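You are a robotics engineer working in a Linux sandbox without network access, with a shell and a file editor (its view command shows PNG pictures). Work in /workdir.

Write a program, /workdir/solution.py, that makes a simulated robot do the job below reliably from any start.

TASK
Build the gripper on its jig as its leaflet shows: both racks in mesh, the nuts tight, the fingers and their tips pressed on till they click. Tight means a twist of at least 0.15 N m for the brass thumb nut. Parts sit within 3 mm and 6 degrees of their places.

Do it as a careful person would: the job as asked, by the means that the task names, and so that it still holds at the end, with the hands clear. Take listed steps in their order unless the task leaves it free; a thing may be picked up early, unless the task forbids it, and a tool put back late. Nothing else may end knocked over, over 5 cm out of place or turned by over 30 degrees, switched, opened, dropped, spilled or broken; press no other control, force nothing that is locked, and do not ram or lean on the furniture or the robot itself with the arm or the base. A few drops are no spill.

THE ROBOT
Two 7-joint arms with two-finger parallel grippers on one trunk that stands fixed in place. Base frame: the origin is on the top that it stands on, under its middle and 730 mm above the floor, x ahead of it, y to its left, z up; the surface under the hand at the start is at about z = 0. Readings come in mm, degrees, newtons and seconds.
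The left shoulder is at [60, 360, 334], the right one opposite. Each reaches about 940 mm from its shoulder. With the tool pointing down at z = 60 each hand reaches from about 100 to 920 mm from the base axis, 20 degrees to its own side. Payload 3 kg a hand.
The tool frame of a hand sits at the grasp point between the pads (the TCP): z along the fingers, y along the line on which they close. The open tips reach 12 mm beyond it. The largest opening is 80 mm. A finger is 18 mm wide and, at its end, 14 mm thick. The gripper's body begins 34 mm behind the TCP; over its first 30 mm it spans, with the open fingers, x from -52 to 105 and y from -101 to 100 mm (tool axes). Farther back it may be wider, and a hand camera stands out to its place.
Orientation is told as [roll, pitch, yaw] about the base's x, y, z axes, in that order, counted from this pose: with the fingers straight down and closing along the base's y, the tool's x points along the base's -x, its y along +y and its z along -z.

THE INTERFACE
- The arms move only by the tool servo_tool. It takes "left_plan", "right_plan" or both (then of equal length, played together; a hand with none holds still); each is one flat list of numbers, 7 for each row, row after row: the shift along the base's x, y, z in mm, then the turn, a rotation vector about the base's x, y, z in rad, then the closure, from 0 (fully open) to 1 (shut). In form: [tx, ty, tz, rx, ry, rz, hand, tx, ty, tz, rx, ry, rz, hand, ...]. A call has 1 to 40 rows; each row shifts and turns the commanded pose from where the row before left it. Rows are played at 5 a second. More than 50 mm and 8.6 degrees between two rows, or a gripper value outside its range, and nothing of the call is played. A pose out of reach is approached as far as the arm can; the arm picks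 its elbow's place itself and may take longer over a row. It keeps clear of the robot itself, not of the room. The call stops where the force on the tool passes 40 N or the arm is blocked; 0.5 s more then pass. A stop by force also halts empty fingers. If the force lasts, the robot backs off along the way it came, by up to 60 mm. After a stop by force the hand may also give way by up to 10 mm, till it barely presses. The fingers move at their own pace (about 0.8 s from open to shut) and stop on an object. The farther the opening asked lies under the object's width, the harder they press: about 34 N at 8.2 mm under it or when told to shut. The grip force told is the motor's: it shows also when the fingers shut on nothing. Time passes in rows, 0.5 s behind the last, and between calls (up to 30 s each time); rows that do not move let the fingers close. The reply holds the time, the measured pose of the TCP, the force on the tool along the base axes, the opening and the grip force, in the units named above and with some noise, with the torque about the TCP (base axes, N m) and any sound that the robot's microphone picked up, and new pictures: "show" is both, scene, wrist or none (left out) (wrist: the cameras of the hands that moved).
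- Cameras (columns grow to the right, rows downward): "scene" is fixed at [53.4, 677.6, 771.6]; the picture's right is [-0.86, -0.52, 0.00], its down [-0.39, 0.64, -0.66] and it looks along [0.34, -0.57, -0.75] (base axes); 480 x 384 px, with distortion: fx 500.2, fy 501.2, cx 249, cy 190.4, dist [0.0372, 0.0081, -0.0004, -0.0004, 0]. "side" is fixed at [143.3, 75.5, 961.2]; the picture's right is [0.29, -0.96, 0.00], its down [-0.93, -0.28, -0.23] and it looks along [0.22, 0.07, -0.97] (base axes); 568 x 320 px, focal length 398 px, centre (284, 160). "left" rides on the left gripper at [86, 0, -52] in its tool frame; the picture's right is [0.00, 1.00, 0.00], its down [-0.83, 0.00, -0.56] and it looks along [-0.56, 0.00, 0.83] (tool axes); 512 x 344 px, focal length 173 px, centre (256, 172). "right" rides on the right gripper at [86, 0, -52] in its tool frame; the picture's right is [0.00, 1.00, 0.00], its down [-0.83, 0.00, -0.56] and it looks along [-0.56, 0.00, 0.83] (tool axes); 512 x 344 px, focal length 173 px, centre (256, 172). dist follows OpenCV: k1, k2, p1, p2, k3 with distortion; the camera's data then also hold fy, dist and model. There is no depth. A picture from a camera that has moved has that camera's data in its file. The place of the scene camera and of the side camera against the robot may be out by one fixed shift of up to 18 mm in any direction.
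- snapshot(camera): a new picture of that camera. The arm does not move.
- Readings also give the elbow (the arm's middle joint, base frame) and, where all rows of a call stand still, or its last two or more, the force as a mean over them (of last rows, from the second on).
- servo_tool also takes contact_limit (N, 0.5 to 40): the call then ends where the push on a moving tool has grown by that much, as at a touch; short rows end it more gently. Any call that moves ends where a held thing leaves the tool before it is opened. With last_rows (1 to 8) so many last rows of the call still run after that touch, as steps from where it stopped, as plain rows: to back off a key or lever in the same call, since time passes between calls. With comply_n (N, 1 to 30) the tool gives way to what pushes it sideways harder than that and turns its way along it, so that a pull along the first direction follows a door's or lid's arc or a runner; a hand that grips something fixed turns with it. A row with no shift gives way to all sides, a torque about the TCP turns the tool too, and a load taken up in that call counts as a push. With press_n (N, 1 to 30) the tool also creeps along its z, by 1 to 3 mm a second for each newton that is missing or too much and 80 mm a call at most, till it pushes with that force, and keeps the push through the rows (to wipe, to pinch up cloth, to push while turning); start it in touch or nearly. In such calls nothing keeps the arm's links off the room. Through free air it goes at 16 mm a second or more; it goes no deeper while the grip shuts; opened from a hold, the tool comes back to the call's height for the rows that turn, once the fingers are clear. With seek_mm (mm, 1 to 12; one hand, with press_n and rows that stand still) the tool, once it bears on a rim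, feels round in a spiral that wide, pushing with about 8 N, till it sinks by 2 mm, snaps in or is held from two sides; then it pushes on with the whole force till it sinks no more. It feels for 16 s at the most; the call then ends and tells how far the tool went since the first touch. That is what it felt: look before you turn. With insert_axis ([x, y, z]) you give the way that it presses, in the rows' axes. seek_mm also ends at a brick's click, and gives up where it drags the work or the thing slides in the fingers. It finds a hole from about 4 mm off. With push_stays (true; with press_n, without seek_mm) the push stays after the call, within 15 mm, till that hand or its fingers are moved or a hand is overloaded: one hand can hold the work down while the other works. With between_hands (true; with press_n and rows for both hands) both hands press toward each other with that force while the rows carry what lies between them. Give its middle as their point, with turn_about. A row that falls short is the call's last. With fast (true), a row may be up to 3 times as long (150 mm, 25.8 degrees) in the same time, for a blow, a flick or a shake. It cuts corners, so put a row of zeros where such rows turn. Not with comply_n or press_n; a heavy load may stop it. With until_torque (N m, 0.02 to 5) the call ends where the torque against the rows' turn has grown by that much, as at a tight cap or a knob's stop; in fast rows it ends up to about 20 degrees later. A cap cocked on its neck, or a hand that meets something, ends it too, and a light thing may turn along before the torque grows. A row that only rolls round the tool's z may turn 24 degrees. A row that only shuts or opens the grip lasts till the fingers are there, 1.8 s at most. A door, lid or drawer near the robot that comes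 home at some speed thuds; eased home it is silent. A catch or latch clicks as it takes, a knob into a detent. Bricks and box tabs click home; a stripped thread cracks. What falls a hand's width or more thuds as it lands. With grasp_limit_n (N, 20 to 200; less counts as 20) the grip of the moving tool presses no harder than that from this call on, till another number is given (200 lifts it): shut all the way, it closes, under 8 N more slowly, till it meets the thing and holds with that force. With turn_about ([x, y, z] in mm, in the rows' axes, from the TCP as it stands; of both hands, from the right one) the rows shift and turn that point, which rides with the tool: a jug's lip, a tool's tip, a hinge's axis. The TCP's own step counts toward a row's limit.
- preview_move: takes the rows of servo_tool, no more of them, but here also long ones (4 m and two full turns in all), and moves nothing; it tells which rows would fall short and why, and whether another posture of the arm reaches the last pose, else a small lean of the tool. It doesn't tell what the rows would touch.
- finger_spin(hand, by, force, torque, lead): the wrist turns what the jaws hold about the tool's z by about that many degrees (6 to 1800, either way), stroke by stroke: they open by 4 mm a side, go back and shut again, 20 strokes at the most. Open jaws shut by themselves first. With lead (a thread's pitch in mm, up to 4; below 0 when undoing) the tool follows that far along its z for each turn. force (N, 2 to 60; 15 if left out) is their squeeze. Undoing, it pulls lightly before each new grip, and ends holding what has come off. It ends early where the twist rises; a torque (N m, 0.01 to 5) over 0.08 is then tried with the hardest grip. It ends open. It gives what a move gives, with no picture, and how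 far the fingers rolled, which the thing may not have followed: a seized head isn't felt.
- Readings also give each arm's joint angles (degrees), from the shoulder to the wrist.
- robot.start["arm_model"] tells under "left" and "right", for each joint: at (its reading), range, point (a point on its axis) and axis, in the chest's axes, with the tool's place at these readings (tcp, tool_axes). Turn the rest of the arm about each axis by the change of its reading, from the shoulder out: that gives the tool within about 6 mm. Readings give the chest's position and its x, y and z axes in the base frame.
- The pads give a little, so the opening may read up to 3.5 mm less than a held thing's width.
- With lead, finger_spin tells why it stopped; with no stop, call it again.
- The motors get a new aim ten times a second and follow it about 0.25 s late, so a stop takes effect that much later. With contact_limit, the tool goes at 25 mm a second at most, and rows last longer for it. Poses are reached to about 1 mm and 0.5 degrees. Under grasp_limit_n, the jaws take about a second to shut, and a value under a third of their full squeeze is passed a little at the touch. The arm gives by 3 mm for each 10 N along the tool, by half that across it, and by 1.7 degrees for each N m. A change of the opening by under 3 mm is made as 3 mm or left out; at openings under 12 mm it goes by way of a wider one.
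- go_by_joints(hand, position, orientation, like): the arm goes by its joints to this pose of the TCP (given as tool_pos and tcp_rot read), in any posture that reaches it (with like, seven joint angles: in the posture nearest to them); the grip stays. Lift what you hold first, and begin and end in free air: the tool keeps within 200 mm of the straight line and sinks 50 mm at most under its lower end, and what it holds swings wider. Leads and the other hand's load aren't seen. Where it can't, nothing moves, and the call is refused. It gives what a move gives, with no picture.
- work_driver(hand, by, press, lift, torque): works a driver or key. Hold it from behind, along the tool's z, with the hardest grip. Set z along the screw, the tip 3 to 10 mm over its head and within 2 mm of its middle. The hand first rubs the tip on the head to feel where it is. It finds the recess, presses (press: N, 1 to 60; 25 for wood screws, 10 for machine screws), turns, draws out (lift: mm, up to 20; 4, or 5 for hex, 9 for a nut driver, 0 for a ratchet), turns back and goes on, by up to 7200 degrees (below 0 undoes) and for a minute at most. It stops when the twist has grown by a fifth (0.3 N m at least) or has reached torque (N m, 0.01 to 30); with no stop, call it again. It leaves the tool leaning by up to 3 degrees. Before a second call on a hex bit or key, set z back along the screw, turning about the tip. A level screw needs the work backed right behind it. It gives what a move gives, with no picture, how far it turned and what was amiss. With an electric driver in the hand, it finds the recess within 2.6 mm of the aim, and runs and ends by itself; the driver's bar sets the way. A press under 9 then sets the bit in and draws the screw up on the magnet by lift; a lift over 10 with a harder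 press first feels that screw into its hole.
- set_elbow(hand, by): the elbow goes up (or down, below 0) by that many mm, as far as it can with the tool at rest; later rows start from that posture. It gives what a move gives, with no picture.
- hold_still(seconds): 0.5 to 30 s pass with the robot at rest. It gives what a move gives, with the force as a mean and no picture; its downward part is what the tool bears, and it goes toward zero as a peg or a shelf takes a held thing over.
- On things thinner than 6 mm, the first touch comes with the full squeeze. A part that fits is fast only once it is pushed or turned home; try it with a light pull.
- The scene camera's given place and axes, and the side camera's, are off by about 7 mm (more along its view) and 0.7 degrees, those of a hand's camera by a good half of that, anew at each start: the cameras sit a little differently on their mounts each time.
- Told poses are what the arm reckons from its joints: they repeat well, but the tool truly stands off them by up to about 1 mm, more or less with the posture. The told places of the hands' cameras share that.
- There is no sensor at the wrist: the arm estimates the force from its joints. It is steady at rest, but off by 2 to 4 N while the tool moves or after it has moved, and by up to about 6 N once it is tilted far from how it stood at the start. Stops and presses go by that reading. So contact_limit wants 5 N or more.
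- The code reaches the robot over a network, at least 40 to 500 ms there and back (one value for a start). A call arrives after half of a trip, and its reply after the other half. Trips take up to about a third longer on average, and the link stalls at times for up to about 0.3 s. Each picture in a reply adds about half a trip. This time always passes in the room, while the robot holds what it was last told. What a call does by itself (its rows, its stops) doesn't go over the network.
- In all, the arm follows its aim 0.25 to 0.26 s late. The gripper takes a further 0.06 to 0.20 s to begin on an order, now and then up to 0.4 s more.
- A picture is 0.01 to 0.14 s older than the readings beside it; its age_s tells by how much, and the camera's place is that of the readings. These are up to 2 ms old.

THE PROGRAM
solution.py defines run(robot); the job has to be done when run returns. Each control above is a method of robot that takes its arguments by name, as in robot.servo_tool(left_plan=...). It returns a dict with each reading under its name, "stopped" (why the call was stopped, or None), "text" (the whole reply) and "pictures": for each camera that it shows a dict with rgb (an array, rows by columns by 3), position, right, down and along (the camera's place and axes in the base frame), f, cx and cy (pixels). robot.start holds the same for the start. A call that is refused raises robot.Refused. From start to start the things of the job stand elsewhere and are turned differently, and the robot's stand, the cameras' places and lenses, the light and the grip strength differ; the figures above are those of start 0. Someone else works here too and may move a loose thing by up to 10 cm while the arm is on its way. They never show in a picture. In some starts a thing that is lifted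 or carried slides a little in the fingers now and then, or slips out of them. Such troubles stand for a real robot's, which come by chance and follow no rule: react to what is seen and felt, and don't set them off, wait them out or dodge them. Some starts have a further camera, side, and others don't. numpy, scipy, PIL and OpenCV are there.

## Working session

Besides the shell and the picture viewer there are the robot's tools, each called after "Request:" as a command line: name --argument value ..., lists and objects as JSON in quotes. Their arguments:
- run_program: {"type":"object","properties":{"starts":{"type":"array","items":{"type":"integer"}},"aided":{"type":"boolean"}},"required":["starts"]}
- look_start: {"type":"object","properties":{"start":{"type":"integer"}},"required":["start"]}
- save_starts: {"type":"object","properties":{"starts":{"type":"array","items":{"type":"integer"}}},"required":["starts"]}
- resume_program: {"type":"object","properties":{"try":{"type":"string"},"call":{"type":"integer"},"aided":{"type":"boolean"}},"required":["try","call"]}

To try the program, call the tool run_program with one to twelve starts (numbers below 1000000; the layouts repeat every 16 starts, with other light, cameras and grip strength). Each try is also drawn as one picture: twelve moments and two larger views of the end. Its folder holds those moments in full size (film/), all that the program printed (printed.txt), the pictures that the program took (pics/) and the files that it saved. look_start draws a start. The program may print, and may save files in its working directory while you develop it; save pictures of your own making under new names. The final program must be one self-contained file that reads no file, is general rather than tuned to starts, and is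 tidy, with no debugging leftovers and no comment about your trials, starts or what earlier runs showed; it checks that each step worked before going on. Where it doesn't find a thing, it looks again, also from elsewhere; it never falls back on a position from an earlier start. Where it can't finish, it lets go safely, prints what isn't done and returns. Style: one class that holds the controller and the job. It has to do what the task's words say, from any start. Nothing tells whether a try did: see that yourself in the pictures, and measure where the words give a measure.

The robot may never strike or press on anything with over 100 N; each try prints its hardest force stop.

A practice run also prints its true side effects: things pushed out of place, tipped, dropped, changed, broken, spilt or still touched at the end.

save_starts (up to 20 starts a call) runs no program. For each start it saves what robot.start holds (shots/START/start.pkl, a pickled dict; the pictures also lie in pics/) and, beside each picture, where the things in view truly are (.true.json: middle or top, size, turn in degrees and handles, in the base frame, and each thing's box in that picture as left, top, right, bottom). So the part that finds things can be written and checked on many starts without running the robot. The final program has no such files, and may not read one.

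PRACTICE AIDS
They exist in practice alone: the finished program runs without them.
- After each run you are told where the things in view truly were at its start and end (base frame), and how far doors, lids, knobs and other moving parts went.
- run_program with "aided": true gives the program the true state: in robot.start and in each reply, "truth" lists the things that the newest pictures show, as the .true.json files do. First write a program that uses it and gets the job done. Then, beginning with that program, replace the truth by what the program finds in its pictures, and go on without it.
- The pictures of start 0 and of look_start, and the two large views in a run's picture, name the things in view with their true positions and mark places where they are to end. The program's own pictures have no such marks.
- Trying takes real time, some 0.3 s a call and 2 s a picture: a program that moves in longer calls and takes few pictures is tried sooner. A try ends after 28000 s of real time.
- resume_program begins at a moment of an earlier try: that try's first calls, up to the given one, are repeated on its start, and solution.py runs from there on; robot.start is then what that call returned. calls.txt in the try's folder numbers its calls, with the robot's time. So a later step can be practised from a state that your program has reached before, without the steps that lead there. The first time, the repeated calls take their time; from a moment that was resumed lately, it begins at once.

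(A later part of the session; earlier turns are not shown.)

View /workdir/v/scene0.png

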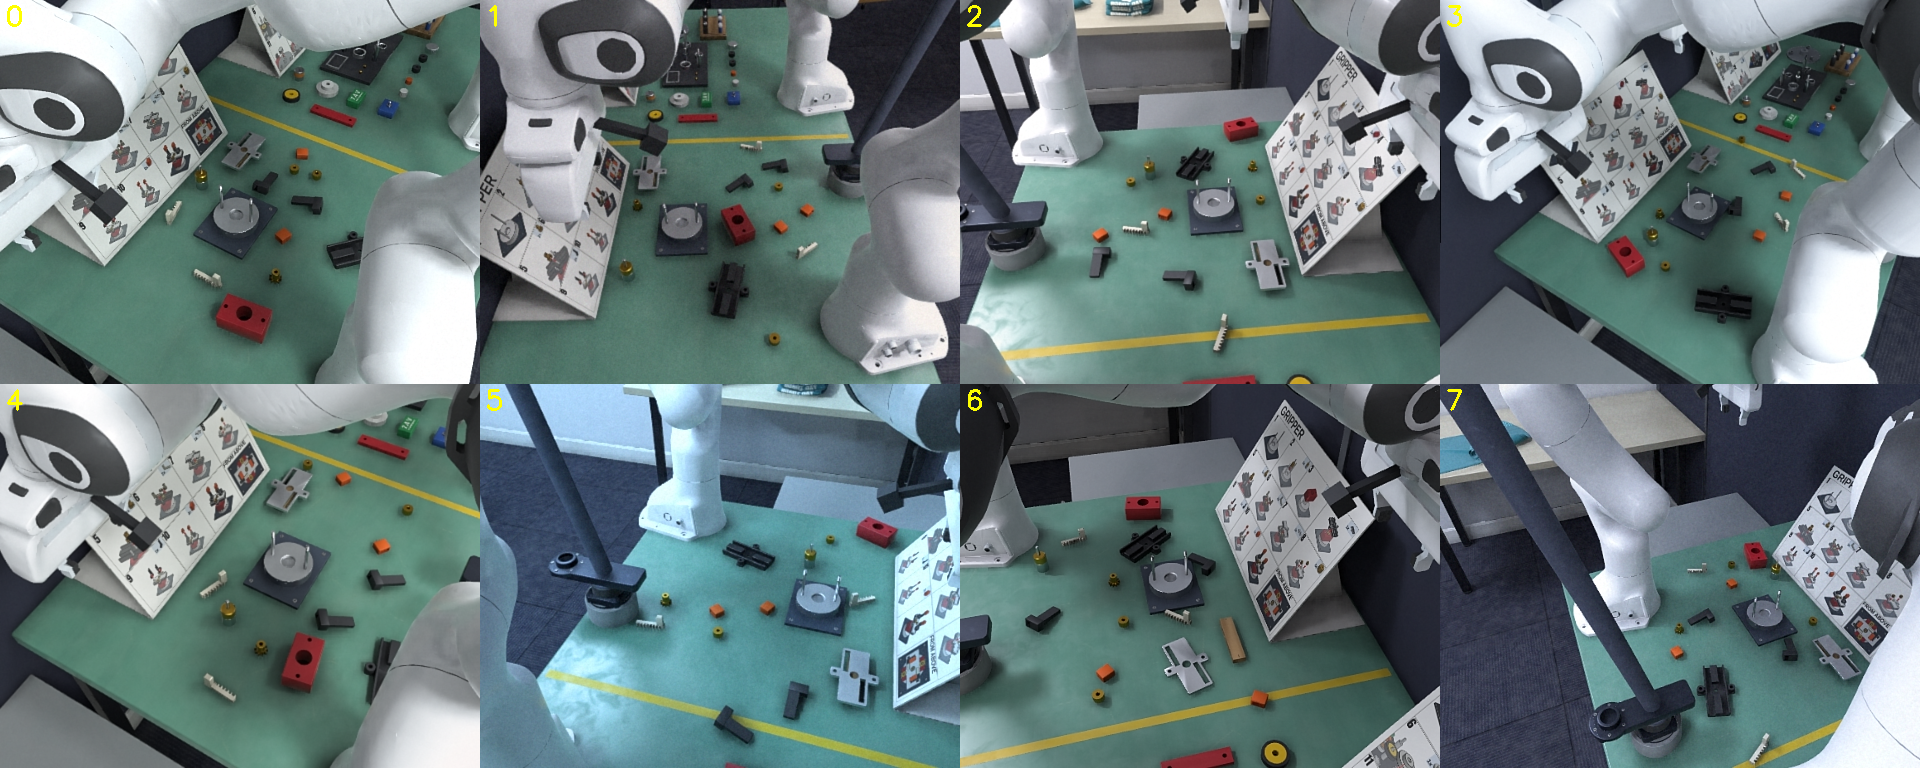

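View /workdir/v/scene1.png

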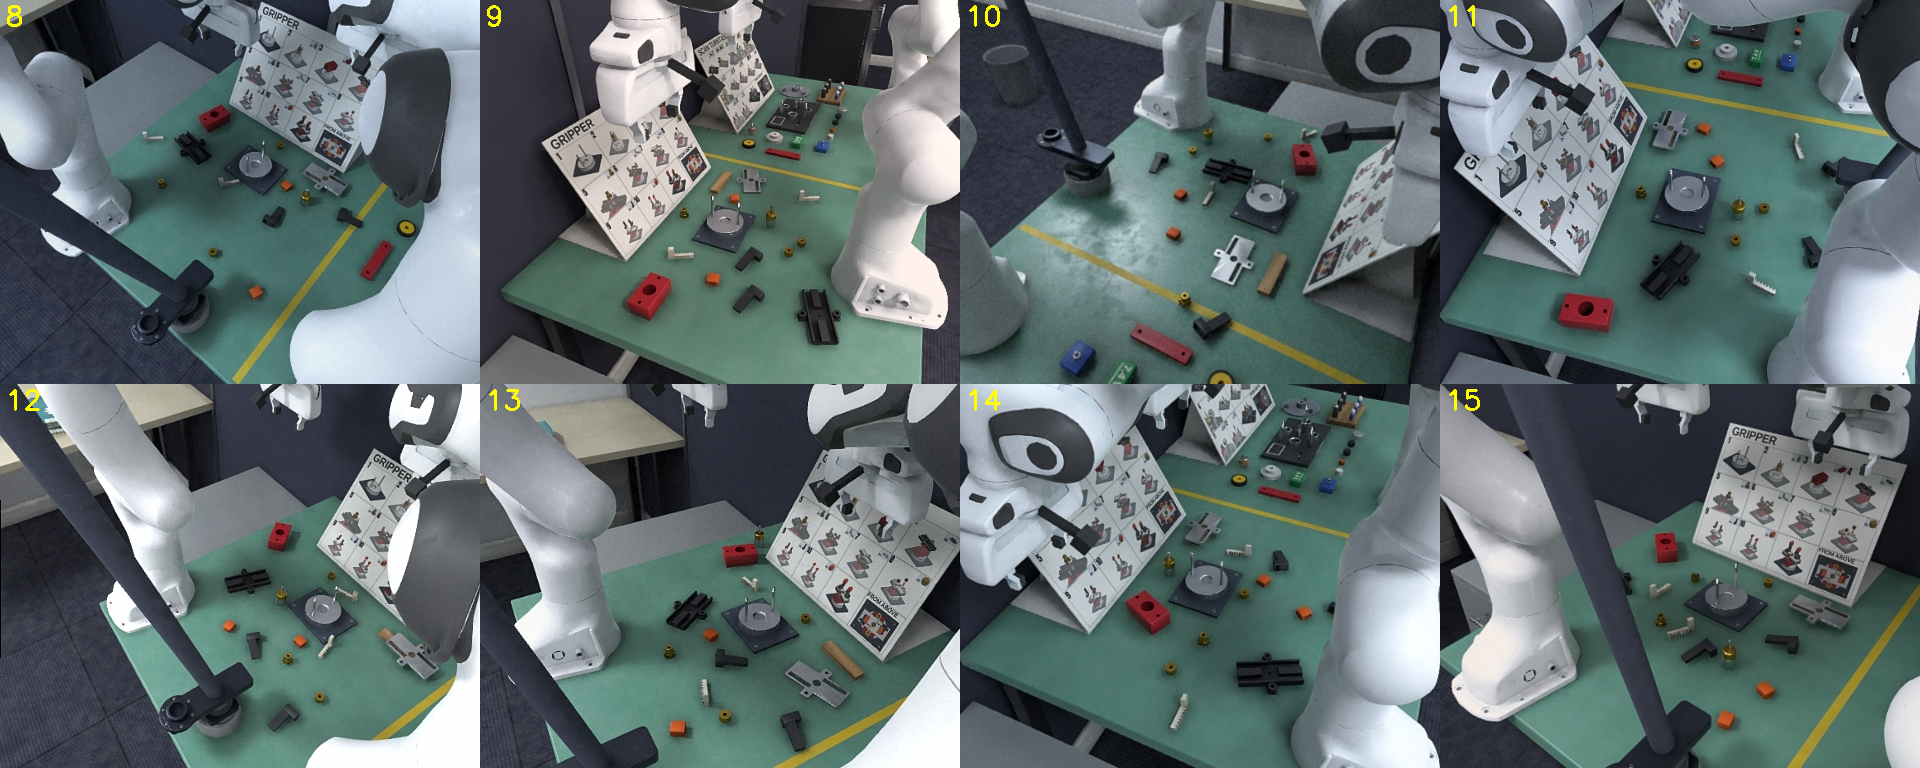

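View /workdir/v/a.png

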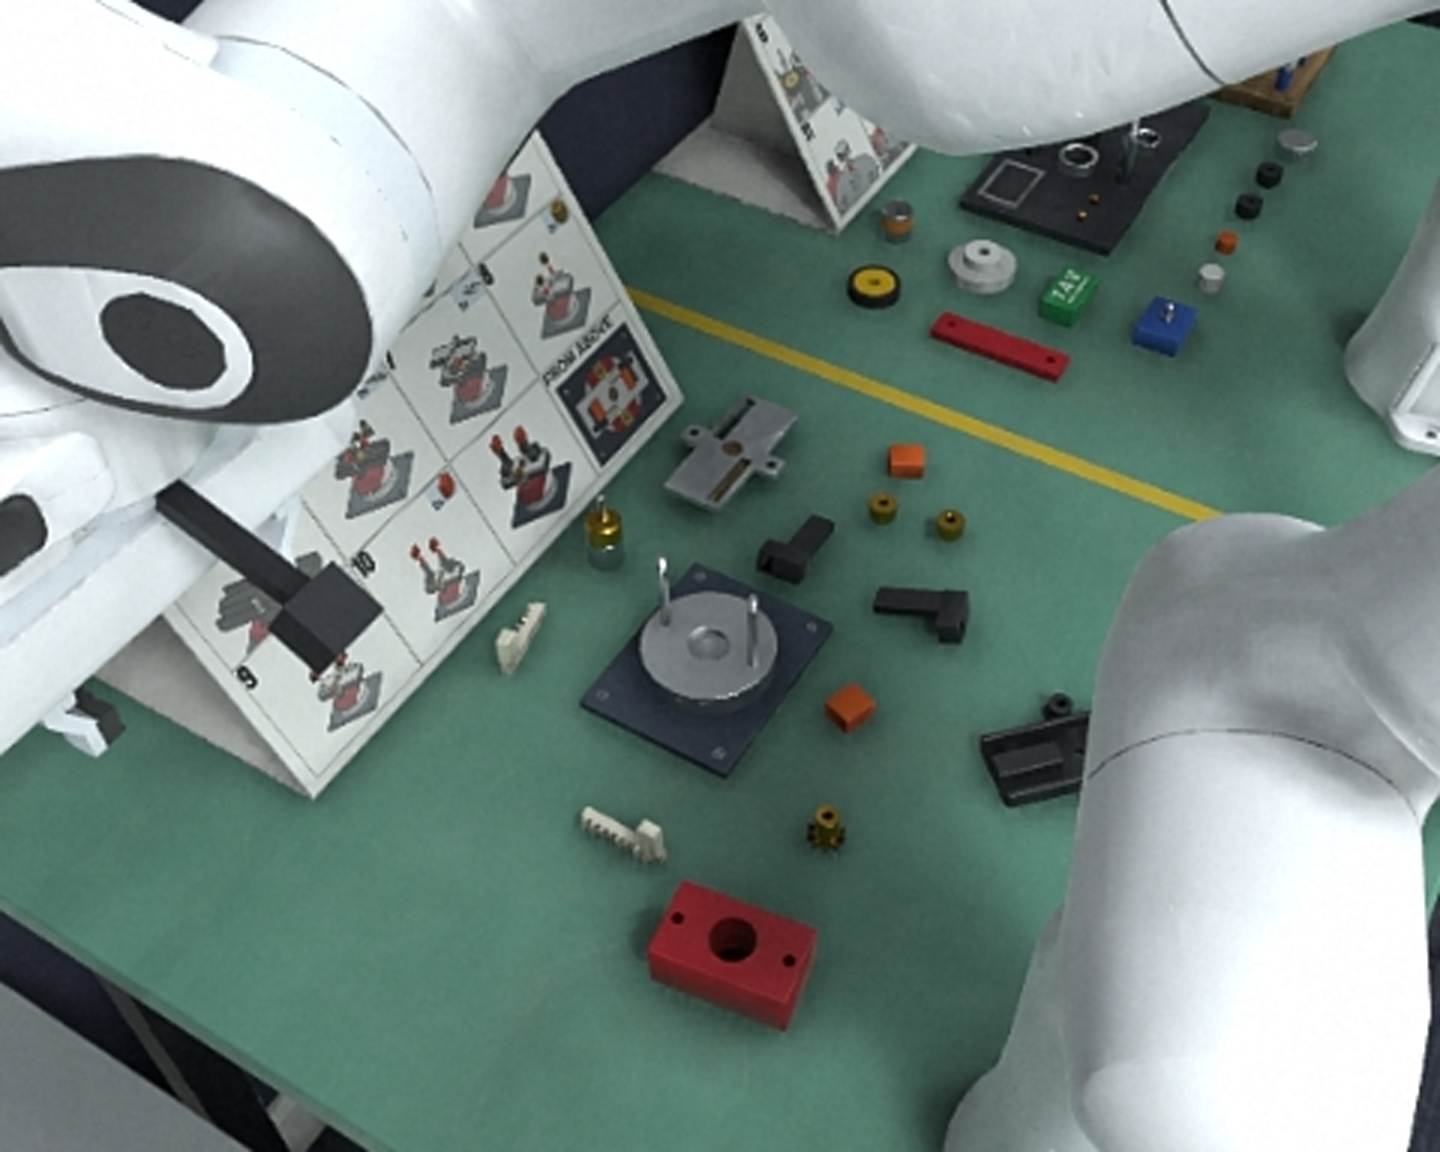

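```bash
cd /workdir; mkdir -p dev; cat > dev/base.py <<'E'
import numpy as np, cv2, pickle, os, time
from scipy.spatial.transform import Rotation as Rot
R0=np.diag([-1.,1,-1])
def rpy(r,p,y): return Rot.from_euler('xyz',[r,p,y],degrees=True).as_matrix()@R0
class B:
    def __init__(s,robot):
        s.r=robot; s.last=robot.start; s.g={'left':0.,'right':0.}; s.n=0
    def pose(s,h):
        return np.array(s.last[h+'_tool_pos'],float), rpy(*s.last[h+'_tcp_rot'])
    def rows(s,h,p,R,step=45,astep=8,g=None):
        p0,Rc=s.pose(h)
        if R is None: R=Rc
        d=np.array(p,float)-p0; w=Rot.from_matrix(R@Rc.T).as_rotvec()
        n=int(max(1,np.ceil(np.linalg.norm(d)/step),np.ceil(np.degrees(np.linalg.norm(w))/astep)))
        return [list(d/n)+list(w/n)+[s.g[h] if g is None else g] for _ in range(n)]
    def play(s,h,rows,**k):
        for i in range(0,len(rows),40):
            s.last=s.r.servo_tool(**{h+'_plan':[float(x) for r in rows[i:i+40] for x in r]},**k)
            s.g[h]=rows[min(len(rows),i+40)-1][6]
            if s.last['stopped']: print('STOP',s.last['stopped']); break
        return s.last
    def move(s,h,p,R=None,step=45,astep=8,g=None,**k):
        s.play(h,s.rows(h,p,R,step,astep,g),**k)
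        print('move',h,np.round(p,1),'->',s.last[h+'_tool_pos'],s.last[h+'_tcp_rot'],s.last[h+'_ft_force'],s.last['clock'])
        return s.last
    def snap(s,cam,name):
        r=s.r.snapshot(camera=cam); p=r['pictures'][cam]
        pickle.dump(p,open(f'{name}.pkl','wb')); cv2.imwrite(f'{name}.png',p['rgb'][...,::-1]); return p
    def camto(s,h,c,R,**k):
        return s.move(h,np.array(c)-R@np.array([86,0,-52.]),R,**k)
E
cat dev/base.py > solution.py; cat >> solution.py <<'E'
def run(robot):
    print(os.getcwd(), os.path.exists('/workdir/dev/base.py'))
    b=B(robot)
    print([m for m in dir(robot) if not m.startswith('_')])
    b.move('right',[450,-300,350],rpy(0,0,0))
    print(b.last['text'])
    R=rpy(0,-24,0)
    b.move('left',[440,400,330],R)
    b.camto('left',[430,175,270],R)
    b.snap('left','all')
    n=np.array([-0.85,0,0.52]); u=np.array([0.52,0,0.85])
    for i,t in enumerate([240,150,65]):
        for j,y in enumerate([328,226,124,22][::1 if i%2==0 else -1]):
            c=np.array([550,y,0])+u*(t+25)+n*150
            b.camto('left',c,R)
            b.snap('left',f'p{i}_{y}')
E
```

```text
(no output)
```

Request:
run_program --starts '[0]' --aided true

```text
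start 0: the program ran to its end; ended at 27 s after 28 calls; force stops 0; side effects: none; picture: runs/003_start0/film.png
truly, at the start (base frame, mm): gear motor middle [509.0, 129.0, 32.0], turned 24.0 degrees; motor housing middle [273.0, 350.0, 18.0], turned -82.0 degrees; rack guide middle [162.0, 117.0, 7.0], turned -133.0 degrees; brass pinion middle [270.0, 248.0, 12.0], turned -47.0 degrees; slotted cover middle [482.0, 5.0, 15.0], turned -90.0 degrees; toothed rack middle [516.0, 220.0, 16.0], turned -78.0 degrees; toothed rack middle [373.0, 314.0, 16.0], turned -1.0 degrees; brass thumb nut middle [362.0, -5.0, 8.0], turned 179.0 degrees; gripper finger middle [297.0, 68.0, 6.0], turned 14.0 degrees; rubber fingertip middle [370.0, -58.0, 8.0], turned -63.0 degrees; brass thumb nut middle [314.0, -14.0, 8.0], turned 165.0 degrees; gripper finger middle [399.0, 55.0, 6.0], turned -86.0 degrees; rubber fingertip middle [300.0, 161.0, 8.0], turned -19.0 degrees; gripper leaflet middle [646.0, 175.0, 133.0], turned -90.0 degrees; idler wheel middle [487.0, -230.0, 6.0], turned -90.0 degrees
truly, at the end (base frame, mm): gear motor middle [509.0, 129.0, 32.0], turned 24.0 degrees; motor housing middle [273.0, 350.0, 18.0], turned -82.0 degrees; rack guide middle [162.0, 117.0, 7.0], turned -133.0 degrees; brass pinion middle [270.0, 248.0, 12.0], turned -47.0 degrees; slotted cover middle [482.0, 5.0, 15.0], turned -90.0 degrees; toothed rack middle [516.0, 220.0, 16.0], turned -78.0 degrees; toothed rack middle [373.0, 314.0, 16.0], turned -1.0 degrees; brass thumb nut middle [362.0, -5.0, 8.0], turned 179.0 degrees; gripper finger middle [297.0, 68.0, 6.0], turned 14.0 degrees; rubber fingertip middle [370.0, -58.0, 8.0], turned -63.0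 degrees; brass thumb nut middle [314.0, -14.0, 8.0], turned 165.0 degrees; gripper finger middle [399.0, 55.0, 6.0], turned -86.0 degrees; rubber fingertip middle [300.0, 161.0, 8.0], turned -19.0 degrees; gripper leaflet middle [646.0, 175.0, 133.0], turned -90.0 degrees; idler wheel middle [487.0, -230.0, 6.0], turned -90.0 degrees; can motor middle [507.0, -310.0, 20.0], turned -90.0 degrees
/workdir/runs/003_start0 True
['Refused', 'start']
move right [ 450 -300  350] -> [451.0, -299.3, 349.4] [-0.2, -0.1, 0.1] [-0.8, 0.0, -0.2] 3.2
clock: 3.2
left_tool_pos: [447.5, 476.3, 320.3]
left_tcp_rot: [0.0, 0.0, 0.1]
left_ft_force: [0.4, 0.4, 0.0]
left_moment: [-0.07, 0.01, 0.0]
left_gripper_width: 80.1
left_gripper_force: 0.1
left_joint angles: [-16.3, -24.2, -0.4, 145.5, -0.2, 58.7, -16.5]
left_elbow: [8.0, 344.9, 655.9]
right_tool_pos: [451.0, -299.3, 349.4]
right_tcp_rot: [-0.2, -0.1, 0.1]
right_ft_force: [-0.8, 0.0, -0.2]
right_moment: [0.09, -0.05, -0.03]
right_gripper_width: 80.1
right_gripper_force: 0.0
right_joint angles: [16.7, -27.8, -7.1, 143.9, -3.9, 63.8, 11.9]
right_elbow: [-9.0, -391.1, 652.0]
right joints allow a turn about the tool's z of: [160.0, -270.0]
chest position: [0.2, 0.1, 334.0]
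chest axes: [[1.0, 0.0, 0.0], [0.0, 1.0, 0.0], [0.0, 0.0, 1.0]]
move left [440 400 330] -> [439.8, 399.6, 329.9] [-0.2, -24.0, 0.2] [-0.3, 0.9, -2.6] 4.7
move left [529.7 175.  257.5] -> [529.6, 174.6, 257.6] [0.2, -24.2, -0.3] [0.7, -0.5, -2.2] 6.7
move left [660.  328.  290.7] -> [660.6, 329.4, 290.2] [0.1, -23.7, 0.0] [1.2, -2.4, -1.7] 8.8
move left [660.  226.  290.7] -> [659.9, 225.5, 290.5] [-0.2, -24.1, 0.5] [1.3, -0.6, -2.0] 10.4
move left [660.  124.  290.7] -> [660.0, 123.5, 290.7] [0.0, -23.9, -0.4] [-0.1, 0.7, -2.2] 12.1
move left [660.   22.  290.7] -> [659.7, 23.0, 291.5] [0.2, -23.9, -0.3] [-0.5, -1.4, -2.7] 13.7
move left [613.2  22.  214.2] -> [613.1, 21.9, 213.5] [-0.3, -24.3, 0.4] [0.7, 0.5, -0.4] 15.2
move left [613.2 124.  214.2] -> [612.9, 124.2, 215.1] [0.1, -24.1, 0.2] [0.5, -1.2, -1.1] 16.8
move left [613.2 226.  214.2] -> [613.2, 226.1, 213.5] [0.0, -24.1, -0.3] [0.0, -1.2, -0.8] 18.3
move left [613.2 328.  214.2] -> [613.6, 327.8, 213.5] [0.0, -24.0, -0.4] [0.3, -1.1, -1.0] 19.9
move left [569. 328. 142.] -> [568.8, 328.3, 142.1] [0.2, -23.8, 0.5] [0.4, -0.3, -1.6] 21.2
move left [569. 226. 142.] -> [569.1, 225.4, 142.1] [0.1, -23.7, 0.1] [0.2, 0.6, -1.2] 22.7
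move left [569. 124. 142.] -> [568.8, 124.1, 142.5] [-0.3, -24.3, -0.3] [-0.2, 1.2, -1.3] 24.4
move left [569.  22. 142.] -> [570.2, 23.3, 142.2] [-0.1, -24.0, 0.2] [-1.2, -0.8, -3.4] 26.7
```

```bash
cd /workdir; ls runs/003_start0 runs/003_start0/*/ | head -90; cat runs/003_start0/calls.txt | head; python3 - <<'E'
import cv2, numpy as np
ims=[[cv2.imread(f'runs/003_start0/p{i}_{y}.png')[::-1,::-1][40:,100:420] for y in (328,226,124,22)] for i in range(3)]
cv2.imwrite('v/a.png',cv2.resize(np.vstack([np.hstack(r) for r in ims]),None,fx=1.5,fy=1.5,interpolation=cv2.INTER_CUBIC))
E
```

```text
runs/003_start0:
all.pkl
all.png
calls.txt
film
film.png
p0_124.pkl
p0_124.png
p0_22.pkl
p0_22.png
p0_226.pkl
p0_226.png
p0_328.pkl
p0_328.png
p1_124.pkl
p1_124.png
p1_22.pkl
p1_22.png
p1_226.pkl
p1_226.png
p1_328.pkl
p1_328.png
p2_124.pkl
p2_124.png
p2_22.pkl
p2_22.png
p2_226.pkl
p2_226.png
p2_328.pkl
p2_328.png
pics
printed.txt
solution.py

runs/003_start0/film/:
00_0s.png
01_0s.png
02_7s.png
03_7s.png
04_12s.png
05_12s.png
06_18s.png
07_18s.png
08_24s.png
09_24s.png
10_27s.png
11_27s.png

runs/003_start0/pics/:
000_left.json
000_left.png
000_right.json
000_right.png
000_scene.json
000_scene.png
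000_side.json
000_side.png
005_left.json
005_left.png
007_left.json
007_left.png
009_left.json
009_left.png
012_left.json
012_left.png
014_left.json
014_left.png
016_left.json
016_left.png
018_left.json
018_left.png
021_left.json
021_left.png
023_left.json
023_left.png
025_left.json
025_left.png
027_left.json
027_left.png
030_left.json
030_left.png
032_left.json
032_left.png
1 3.2 s servo_tool
2 4.7 s servo_tool
3 6.7 s servo_tool
4 6.8 s snapshot
5 8.8 s servo_tool
6 9.0 s snapshot
7 10.4 s servo_tool
8 10.6 s snapshot
9 12.1 s servo_tool
10 12.3 s snapshot
```

View /workdir/v/a.png

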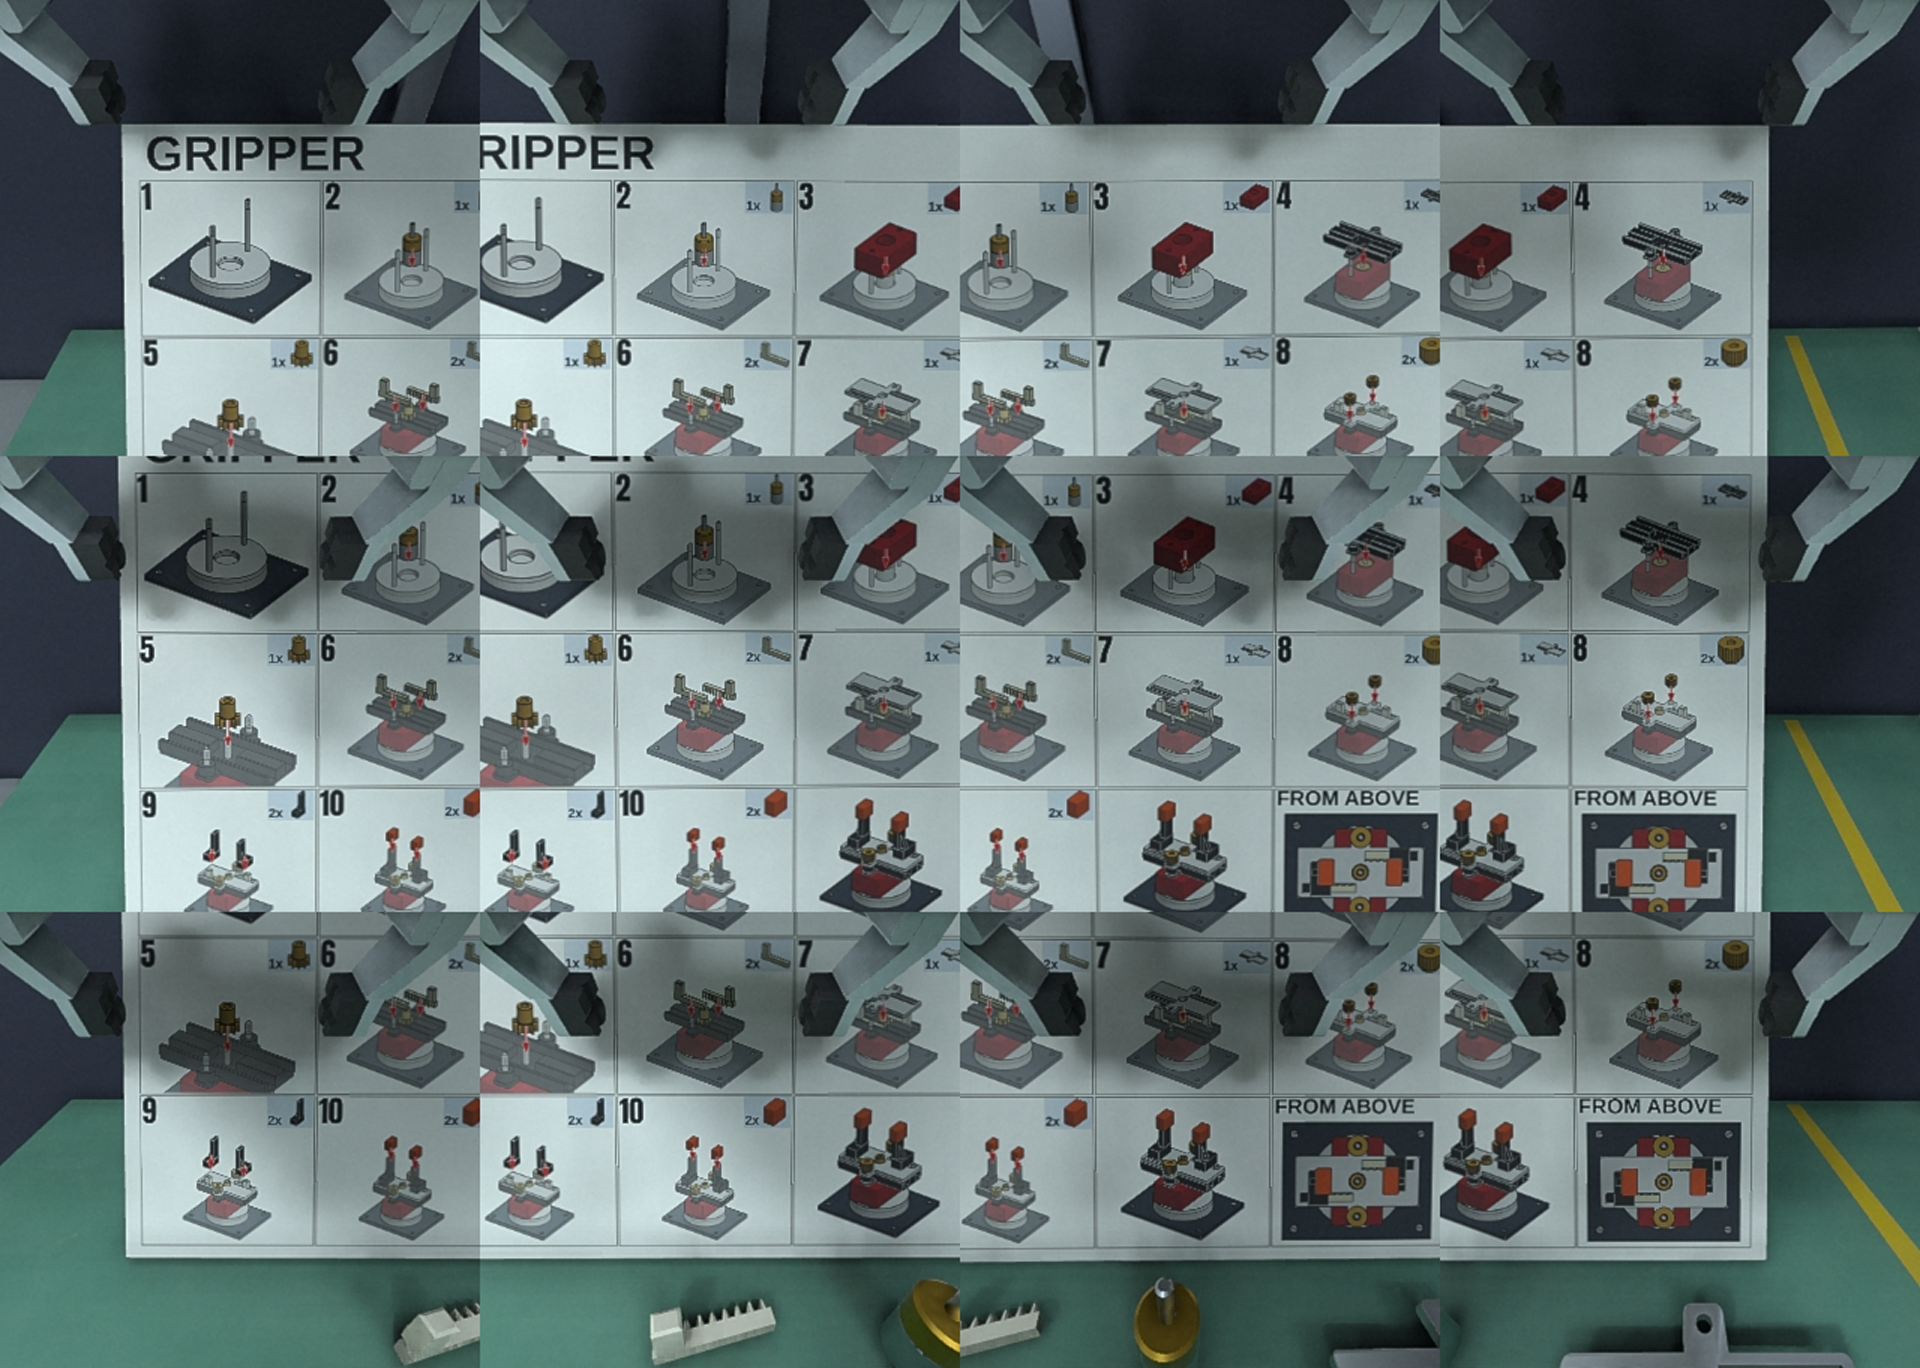

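View /workdir/runs/003_start0/film.png

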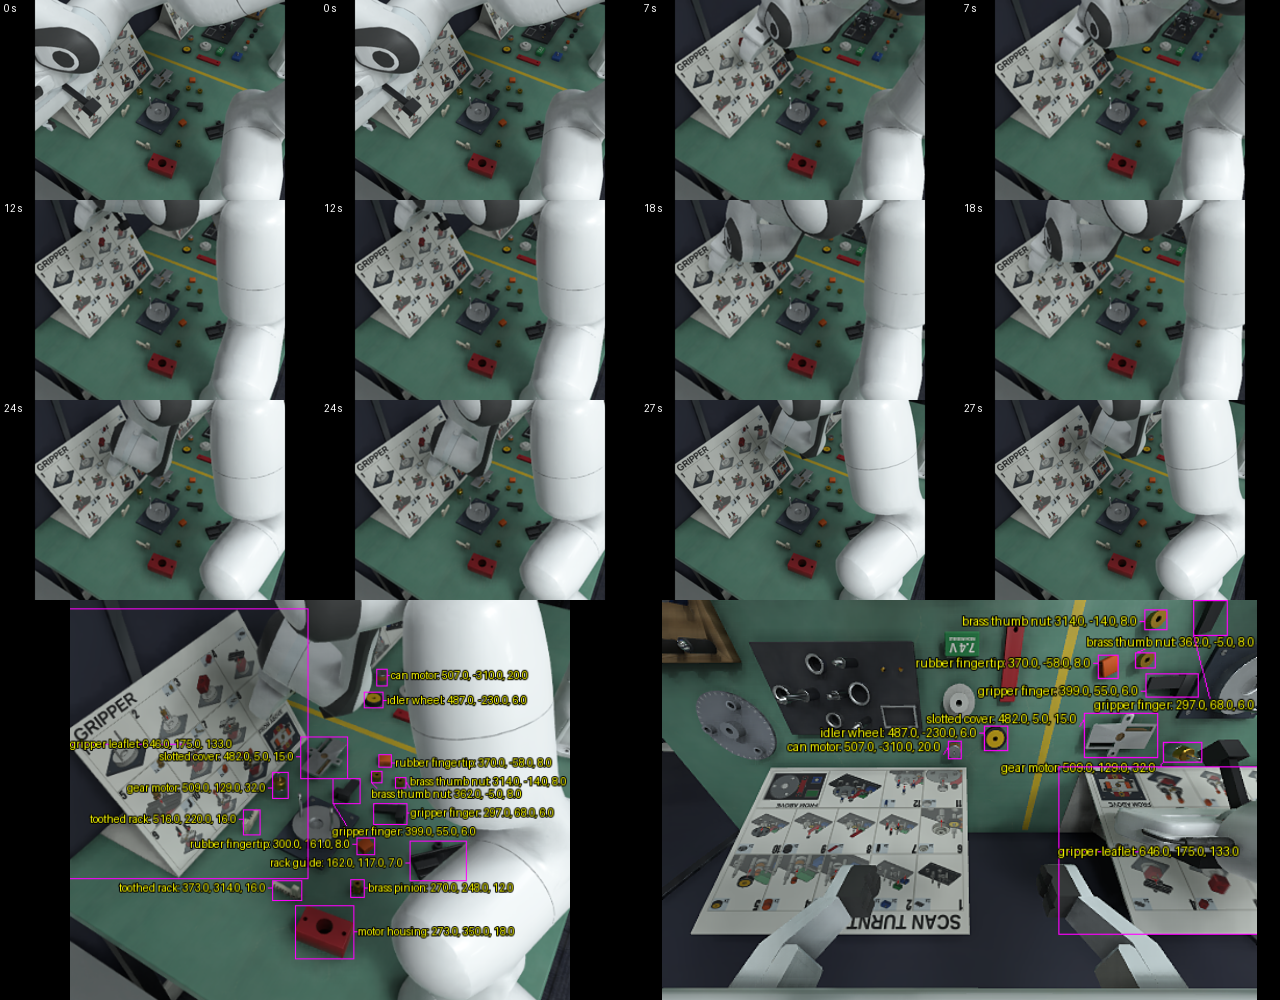

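```bash
cd /workdir; cat dev/base.py > solution.py; cat >> solution.py <<'E'
def run(robot):
    b=B(robot)
    b.move('right',[450,-350,350],rpy(0,0,0))
    R=rpy(0,-55,0)
    b.move('left',[440,400,330],R)
    n=np.array([-0.82,0,0.574]); u=np.array([0.574,0,0.82])
    for i,t in enumerate([146,55]):
        for j,y in enumerate([328,226,124,22][::1 if i%2==0 else -1]):
            c=np.array([550,y,0])+u*(t-25)+n*82
            b.camto('left',c,R)
            b.snap('left',f'p{i}_{y}')
    b.move('left',[440,300,200],rpy(0,0,0))
    T={'jig':(400,175,20),'finger':(297,68,8),'tip':(300,161,8),'pinion':(270,248,12),'rack':(373,314,16),'housing':(273,350,30),'guide':(162,117,7),'nut':(338,-10,8),'tip2':(370,-58,8)}
    for k,c in T.items():
        for yaw in (-90,-30,30,90) if k!='guide' else (-90,-30):
            R=rpy(0,0,yaw)
            h={'jig':105,'housing':60}.get(k,42)
            if k in('tip','rack','pinion'): h=55
            d=Rot.from_euler('z',yaw,degrees=True).apply([1,0,0])
            b.move('left',np.array([*b.last['left_tool_pos'][:2],110]),None)
            b.move('left',np.array([c[0],c[1],110])+d*50,R)
            b.move('left',np.array([c[0],c[1],h+25])+d*50,R)
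            b.snap('left',f'{k}_{yaw}')
E
```

```text
(no output)
```

Request:
run_program --starts '[0]' --aided true

```text
start 0: the program ran to its end; ended at 179 s after 155 calls; force stops 3, the hardest at 143 N; side effects: none; picture: runs/004_start0/film.png
truly, at the start (base frame, mm): gear motor middle [509.0, 129.0, 32.0], turned 24.0 degrees; motor housing middle [273.0, 350.0, 18.0], turned -82.0 degrees; rack guide middle [162.0, 117.0, 7.0], turned -133.0 degrees; brass pinion middle [270.0, 248.0, 12.0], turned -47.0 degrees; slotted cover middle [482.0, 5.0, 15.0], turned -90.0 degrees; toothed rack middle [516.0, 220.0, 16.0], turned -78.0 degrees; toothed rack middle [373.0, 314.0, 16.0], turned -1.0 degrees; brass thumb nut middle [362.0, -5.0, 8.0], turned 179.0 degrees; gripper finger middle [297.0, 68.0, 6.0], turned 14.0 degrees; rubber fingertip middle [370.0, -58.0, 8.0], turned -63.0 degrees; brass thumb nut middle [314.0, -14.0, 8.0], turned 165.0 degrees; gripper finger middle [399.0, 55.0, 6.0], turned -86.0 degrees; rubber fingertip middle [300.0, 161.0, 8.0], turned -19.0 degrees; gripper leaflet middle [646.0, 175.0, 133.0], turned -90.0 degrees; idler wheel middle [487.0, -230.0, 6.0], turned -90.0 degrees
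truly, at the end (base frame, mm): gear motor middle [509.0, 129.0, 32.0], turned 24.0 degrees; motor housing middle [273.0, 350.0, 18.0], turned -82.0 degrees; rack guide middle [162.0, 117.0, 7.0], turned -133.0 degrees; brass pinion middle [270.0, 248.0, 12.0], turned -47.0 degrees; slotted cover middle [482.0, 5.0, 15.0], turned -90.0 degrees; toothed rack middle [516.0, 220.0, 16.0], turned -78.0 degrees; toothed rack middle [373.0, 314.0, 16.0], turned -1.0 degrees; brass thumb nut middle [362.0, -5.0, 8.0], turned 179.0 degrees; gripper finger middle [297.0, 68.0, 6.0], turned 14.0 degrees; rubber fingertip middle [370.0, -58.0, 8.0], turned -63.0 degrees; brass thumb nut middle [314.0, -14.0, 8.0], turned 165.0 degrees; gripper finger middle [399.0, 55.0, 6.0], turned -86.0 degrees; rubber fingertip middle [300.0, 161.0, 8.0], turned -19.0 degrees; motor bridge middle [367.0, -215.0, 5.0], turned -90.0 degrees; idler wheel middle [487.0, -230.0, 6.0], turned -90.0 degrees; gripper leaflet middle [649.0, 49.0, 133.0], turned -89.0 degrees
2.5] 139.9
move left [205.3  92.  110. ] -> [316.0, 374.5, 99.4] [-0.1, 0.0, 30.0] [-0.3, -0.5, -2.7] 140.8
move left [205.3  92.   67. ] -> [316.0, 374.5, 99.3] [-0.1, 0.0, 30.0] [-0.1, -0.6, -2.7] 141.7
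move left [316.  374.5 110. ] -> [316.0, 374.5, 99.4] [-0.1, 0.0, 30.0] [0.0, -0.6, -2.5] 142.8
move left [338. -60. 110.] -> [338.7, -60.9, 110.6] [0.4, 0.3, -90.0] [0.2, -1.5, -1.0] 146.7
move left [338. -60.  67.] -> [338.3, -60.1, 67.4] [0.0, 0.1, -90.0] [0.5, -1.7, -0.4] 147.6
move left [338.3 -60.1 110. ] -> [338.3, -59.2, 109.7] [0.0, 0.0, -90.0] [1.4, -2.3, -2.0] 148.7
move left [381.3 -35.  110. ] -> [381.0, -35.9, 109.4] [0.0, -0.2, -30.1] [1.1, -1.4, -0.9] 151.0
move left [381.3 -35.   67. ] -> [381.7, -34.8, 66.7] [-0.3, 0.1, -29.9] [-1.2, -0.5, -1.3] 151.8
move left [381.7 -34.8 110. ] -> [381.8, -34.7, 110.0] [-0.3, 0.0, -29.9] [0.1, -1.4, -2.5] 153.0
move left [381.3  15.  110. ] -> [380.9, 14.1, 110.4] [0.2, -0.1, 29.9] [1.8, -1.4, -2.1] 155.3
move left [381.3  15.   67. ] -> [381.2, 15.6, 66.9] [0.3, -0.1, 29.7] [0.3, -2.2, -2.1] 156.1
move left [381.2  15.6 110. ] -> [381.4, 15.9, 110.0] [0.1, -0.1, 29.7] [-0.3, 0.7, -0.8] 157.3
move left [338.  40. 110.] -> [337.5, 39.8, 110.3] [-0.3, 0.3, 90.1] [0.5, -1.7, -0.4] 159.6
move left [338.  40.  67.] -> [338.6, 39.7, 66.4] [0.0, -0.2, 90.2] [0.8, -0.7, -1.0] 160.5
move left [338.6  39.7 110. ] -> [337.9, 40.3, 110.5] [-0.1, 0.0, 90.2] [-0.2, 0.7, -1.1] 161.7
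move left [ 370. -108.  110.] -> [343.0, 18.6, 110.3] [0.2, -0.1, 115.9] [0.6, 1.0, 0.6] 163.2
move left [ 370. -108.   67.] -> [343.1, 18.6, 110.2] [0.2, -0.2, 116.0] [0.9, 0.7, 0.3] 164.0
move left [343.1  18.6 110. ] -> [343.1, 18.6, 110.2] [0.2, -0.2, 116.0] [0.8, 1.0, 0.2] 165.2
move left [413.3 -83.  110. ] -> [413.7, -82.5, 110.0] [0.0, 0.4, -29.9] [-0.3, -1.3, -2.1] 169.6
move left [413.3 -83.   67. ] -> [412.8, -83.1, 67.3] [0.1, -0.3, -30.1] [0.3, -1.4, -0.1] 170.5
move left [412.8 -83.1 110. ] -> [413.2, -82.7, 109.7] [0.1, -0.4, -30.2] [-0.3, -1.9, -2.3] 171.6
move left [413.3 -33.  110. ] -> [412.9, -33.3, 110.1] [-0.2, 0.0, 30.3] [-0.5, -2.1, -0.1] 173.9
move left [413.3 -33.   67. ] -> [413.9, -32.6, 66.6] [0.3, 0.0, 30.1] [0.2, -1.1, -0.7] 174.8
move left [413.9 -32.6 110. ] -> [413.6, -32.8, 110.8] [0.2, 0.1, 30.1] [-0.8, -1.4, -1.5] 175.9
move left [370.  -8. 110.] -> [369.1, -8.3, 110.0] [-0.2, 0.2, 90.1] [1.2, -2.1, -0.9] 178.2
move left [370.  -8.  67.] -> [370.3, -8.0, 66.0] [0.2, -0.3, 89.9] [-1.3, 0.3, 0.3] 179.0
```

```bash
cd /workdir; grep -n -A1 -B1 STOP runs/004_start0/printed.txt | cut -c1-300; grep move runs/004_start0/printed.txt | sed -n 1,12p; grep move runs/004_start0/printed.txt | sed -n 78,90p; python3 - <<'E'
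import cv2, numpy as np
ims=[[cv2.imread(f'runs/004_start0/p{i}_{y}.png')[::-1,::-1][130:,106:406] for y in (328,226,124,22)] for i in range(2)]
cv2.imwrite('v/a.png',cv2.resize(np.vstack([np.hstack(r) for r in ims]),None,fx=1.6,fy=1.6,interpolation=cv2.INTER_CUBIC))
E
```

```text
2-move left [440 400 330] -> [439.6, 400.2, 330.1] [0.6, -55.1, -0.6] [0.9, -0.5, -2.2] 6.7
3:STOP stopped in row 6 (left hand): the force on the tool passed its limit at 66 N (the readings are from after the stop); the commanded pose is now the measured one
4-move left [644.1 328.  186.9] -> [641.5, 328.4, 190.0] [-0.7, -54.8, 0.6] [1.1, -1.6, -1.7] 8.8
5:STOP stopped in row 3 (left hand): the force on the tool passed its limit at 40 N (the readings are from after the stop); the commanded pose is now the measured one
6-move left [644.1 226.  186.9] -> [641.3, 269.2, 189.9] [-1.1, -54.7, 1.2] [0.6, -0.3, -2.6] 10.4
--
42-move left [343.3 136.  110. ] -> [343.4, 136.6, 110.1] [0.0, -0.1, -30.0] [-0.6, 0.7, -1.0] 72.3
43:STOP stopped in row 1 (left hand): the force on the tool passed its limit at 143 N (the readings are from after the stop); the commanded pose is now the measured one
44-move left [343.3 136.   80. ] -> [343.4, 136.6, 102.9] [0.3, -0.1, -30.1] [-0.4, 0.4, 0.9] 73.3
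move right [ 450 -350  350] -> [451.5, -349.8, 349.9] [-0.2, -0.1, 0.1] [-1.9, -0.4, -1.4] 3.4
move left [440 400 330] -> [439.6, 400.2, 330.1] [0.6, -55.1, -0.6] [0.9, -0.5, -2.2] 6.7
move left [644.1 328.  186.9] -> [641.5, 328.4, 190.0] [-0.7, -54.8, 0.6] [1.1, -1.6, -1.7] 8.8
move left [644.1 226.  186.9] -> [641.3, 269.2, 189.9] [-1.1, -54.7, 1.2] [0.6, -0.3, -2.6] 10.4
move left [644.1 124.  186.9] -> [643.2, 125.8, 189.7] [1.0, -55.3, -0.2] [-4.2, 2.3, 3.3] 12.3
move left [644.1  22.  186.9] -> [643.9, 22.8, 187.5] [0.6, -55.0, 0.2] [-3.8, 3.4, 2.2] 13.9
move left [591.9  22.  112.3] -> [593.5, 20.8, 110.2] [-1.5, -54.7, 0.3] [1.2, -0.9, -2.4] 15.4
move left [591.9 124.  112.3] -> [592.1, 123.2, 112.2] [-0.4, -54.8, -0.2] [1.9, 0.2, -2.4] 17.0
move left [591.9 226.  112.3] -> [591.2, 226.5, 112.3] [0.0, -55.3, 0.0] [-0.4, -2.4, -2.9] 18.5
move left [591.9 328.  112.3] -> [592.1, 327.9, 111.2] [0.8, -55.0, -0.3] [1.2, -0.7, -2.2] 20.4
move left [440 300 200] -> [440.1, 300.0, 200.0] [0.0, 0.0, 0.1] [0.4, -0.3, -0.8] 22.8
move left [440.1 300.  110. ] -> [440.4, 300.3, 110.6] [-0.1, 0.2, 0.1] [-0.1, -1.2, -0.6] 23.8
move left [315.6 324.8 110. ] -> [316.6, 324.9, 104.6] [0.0, 0.1, -29.8] [-0.3, -1.4, -1.1] 129.9
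move left [316.3 375.  110. ] -> [316.7, 326.6, 104.4] [-0.1, 0.1, -27.8] [0.1, -1.4, 0.1] 130.8
move left [316.3 375.   85. ] -> [315.8, 374.6, 85.2] [-0.1, -0.1, 30.2] [0.0, -0.9, -0.4] 133.1
move left [315.8 374.6 110. ] -> [316.0, 374.5, 99.5] [-0.1, -0.1, 30.0] [-0.1, -0.4, -2.8] 134.2
move left [273. 400. 110.] -> [316.0, 374.4, 99.3] [-0.1, 0.0, 30.0] [-0.2, -0.4, -2.7] 135.0
move left [273. 400.  85.] -> [316.0, 374.5, 99.4] [-0.1, 0.0, 30.0] [0.0, -0.4, -2.6] 135.9
move left [316.  374.5 110. ] -> [316.0, 374.5, 99.4] [-0.1, 0.0, 30.0] [-0.2, -0.5, -2.6] 137.1
move left [162.  67. 110.] -> [316.0, 374.5, 99.3] [-0.1, 0.0, 30.0] [-0.1, -0.5, -2.7] 137.9
move left [162.  67.  67.] -> [316.0, 374.5, 99.3] [-0.1, 0.0, 30.0] [0.0, -0.6, -2.9] 138.8
move left [316.  374.5 110. ] -> [316.0, 374.5, 99.3] [-0.1, 0.0, 30.0] [-0.2, -0.5, -2.5] 139.9
move left [205.3  92.  110. ] -> [316.0, 374.5, 99.4] [-0.1, 0.0, 30.0] [-0.3, -0.5, -2.7] 140.8
move left [205.3  92.   67. ] -> [316.0, 374.5, 99.3] [-0.1, 0.0, 30.0] [-0.1, -0.6, -2.7] 141.7
move left [316.  374.5 110. ] -> [316.0, 374.5, 99.4] [-0.1, 0.0, 30.0] [0.0, -0.6, -2.5] 142.8
```

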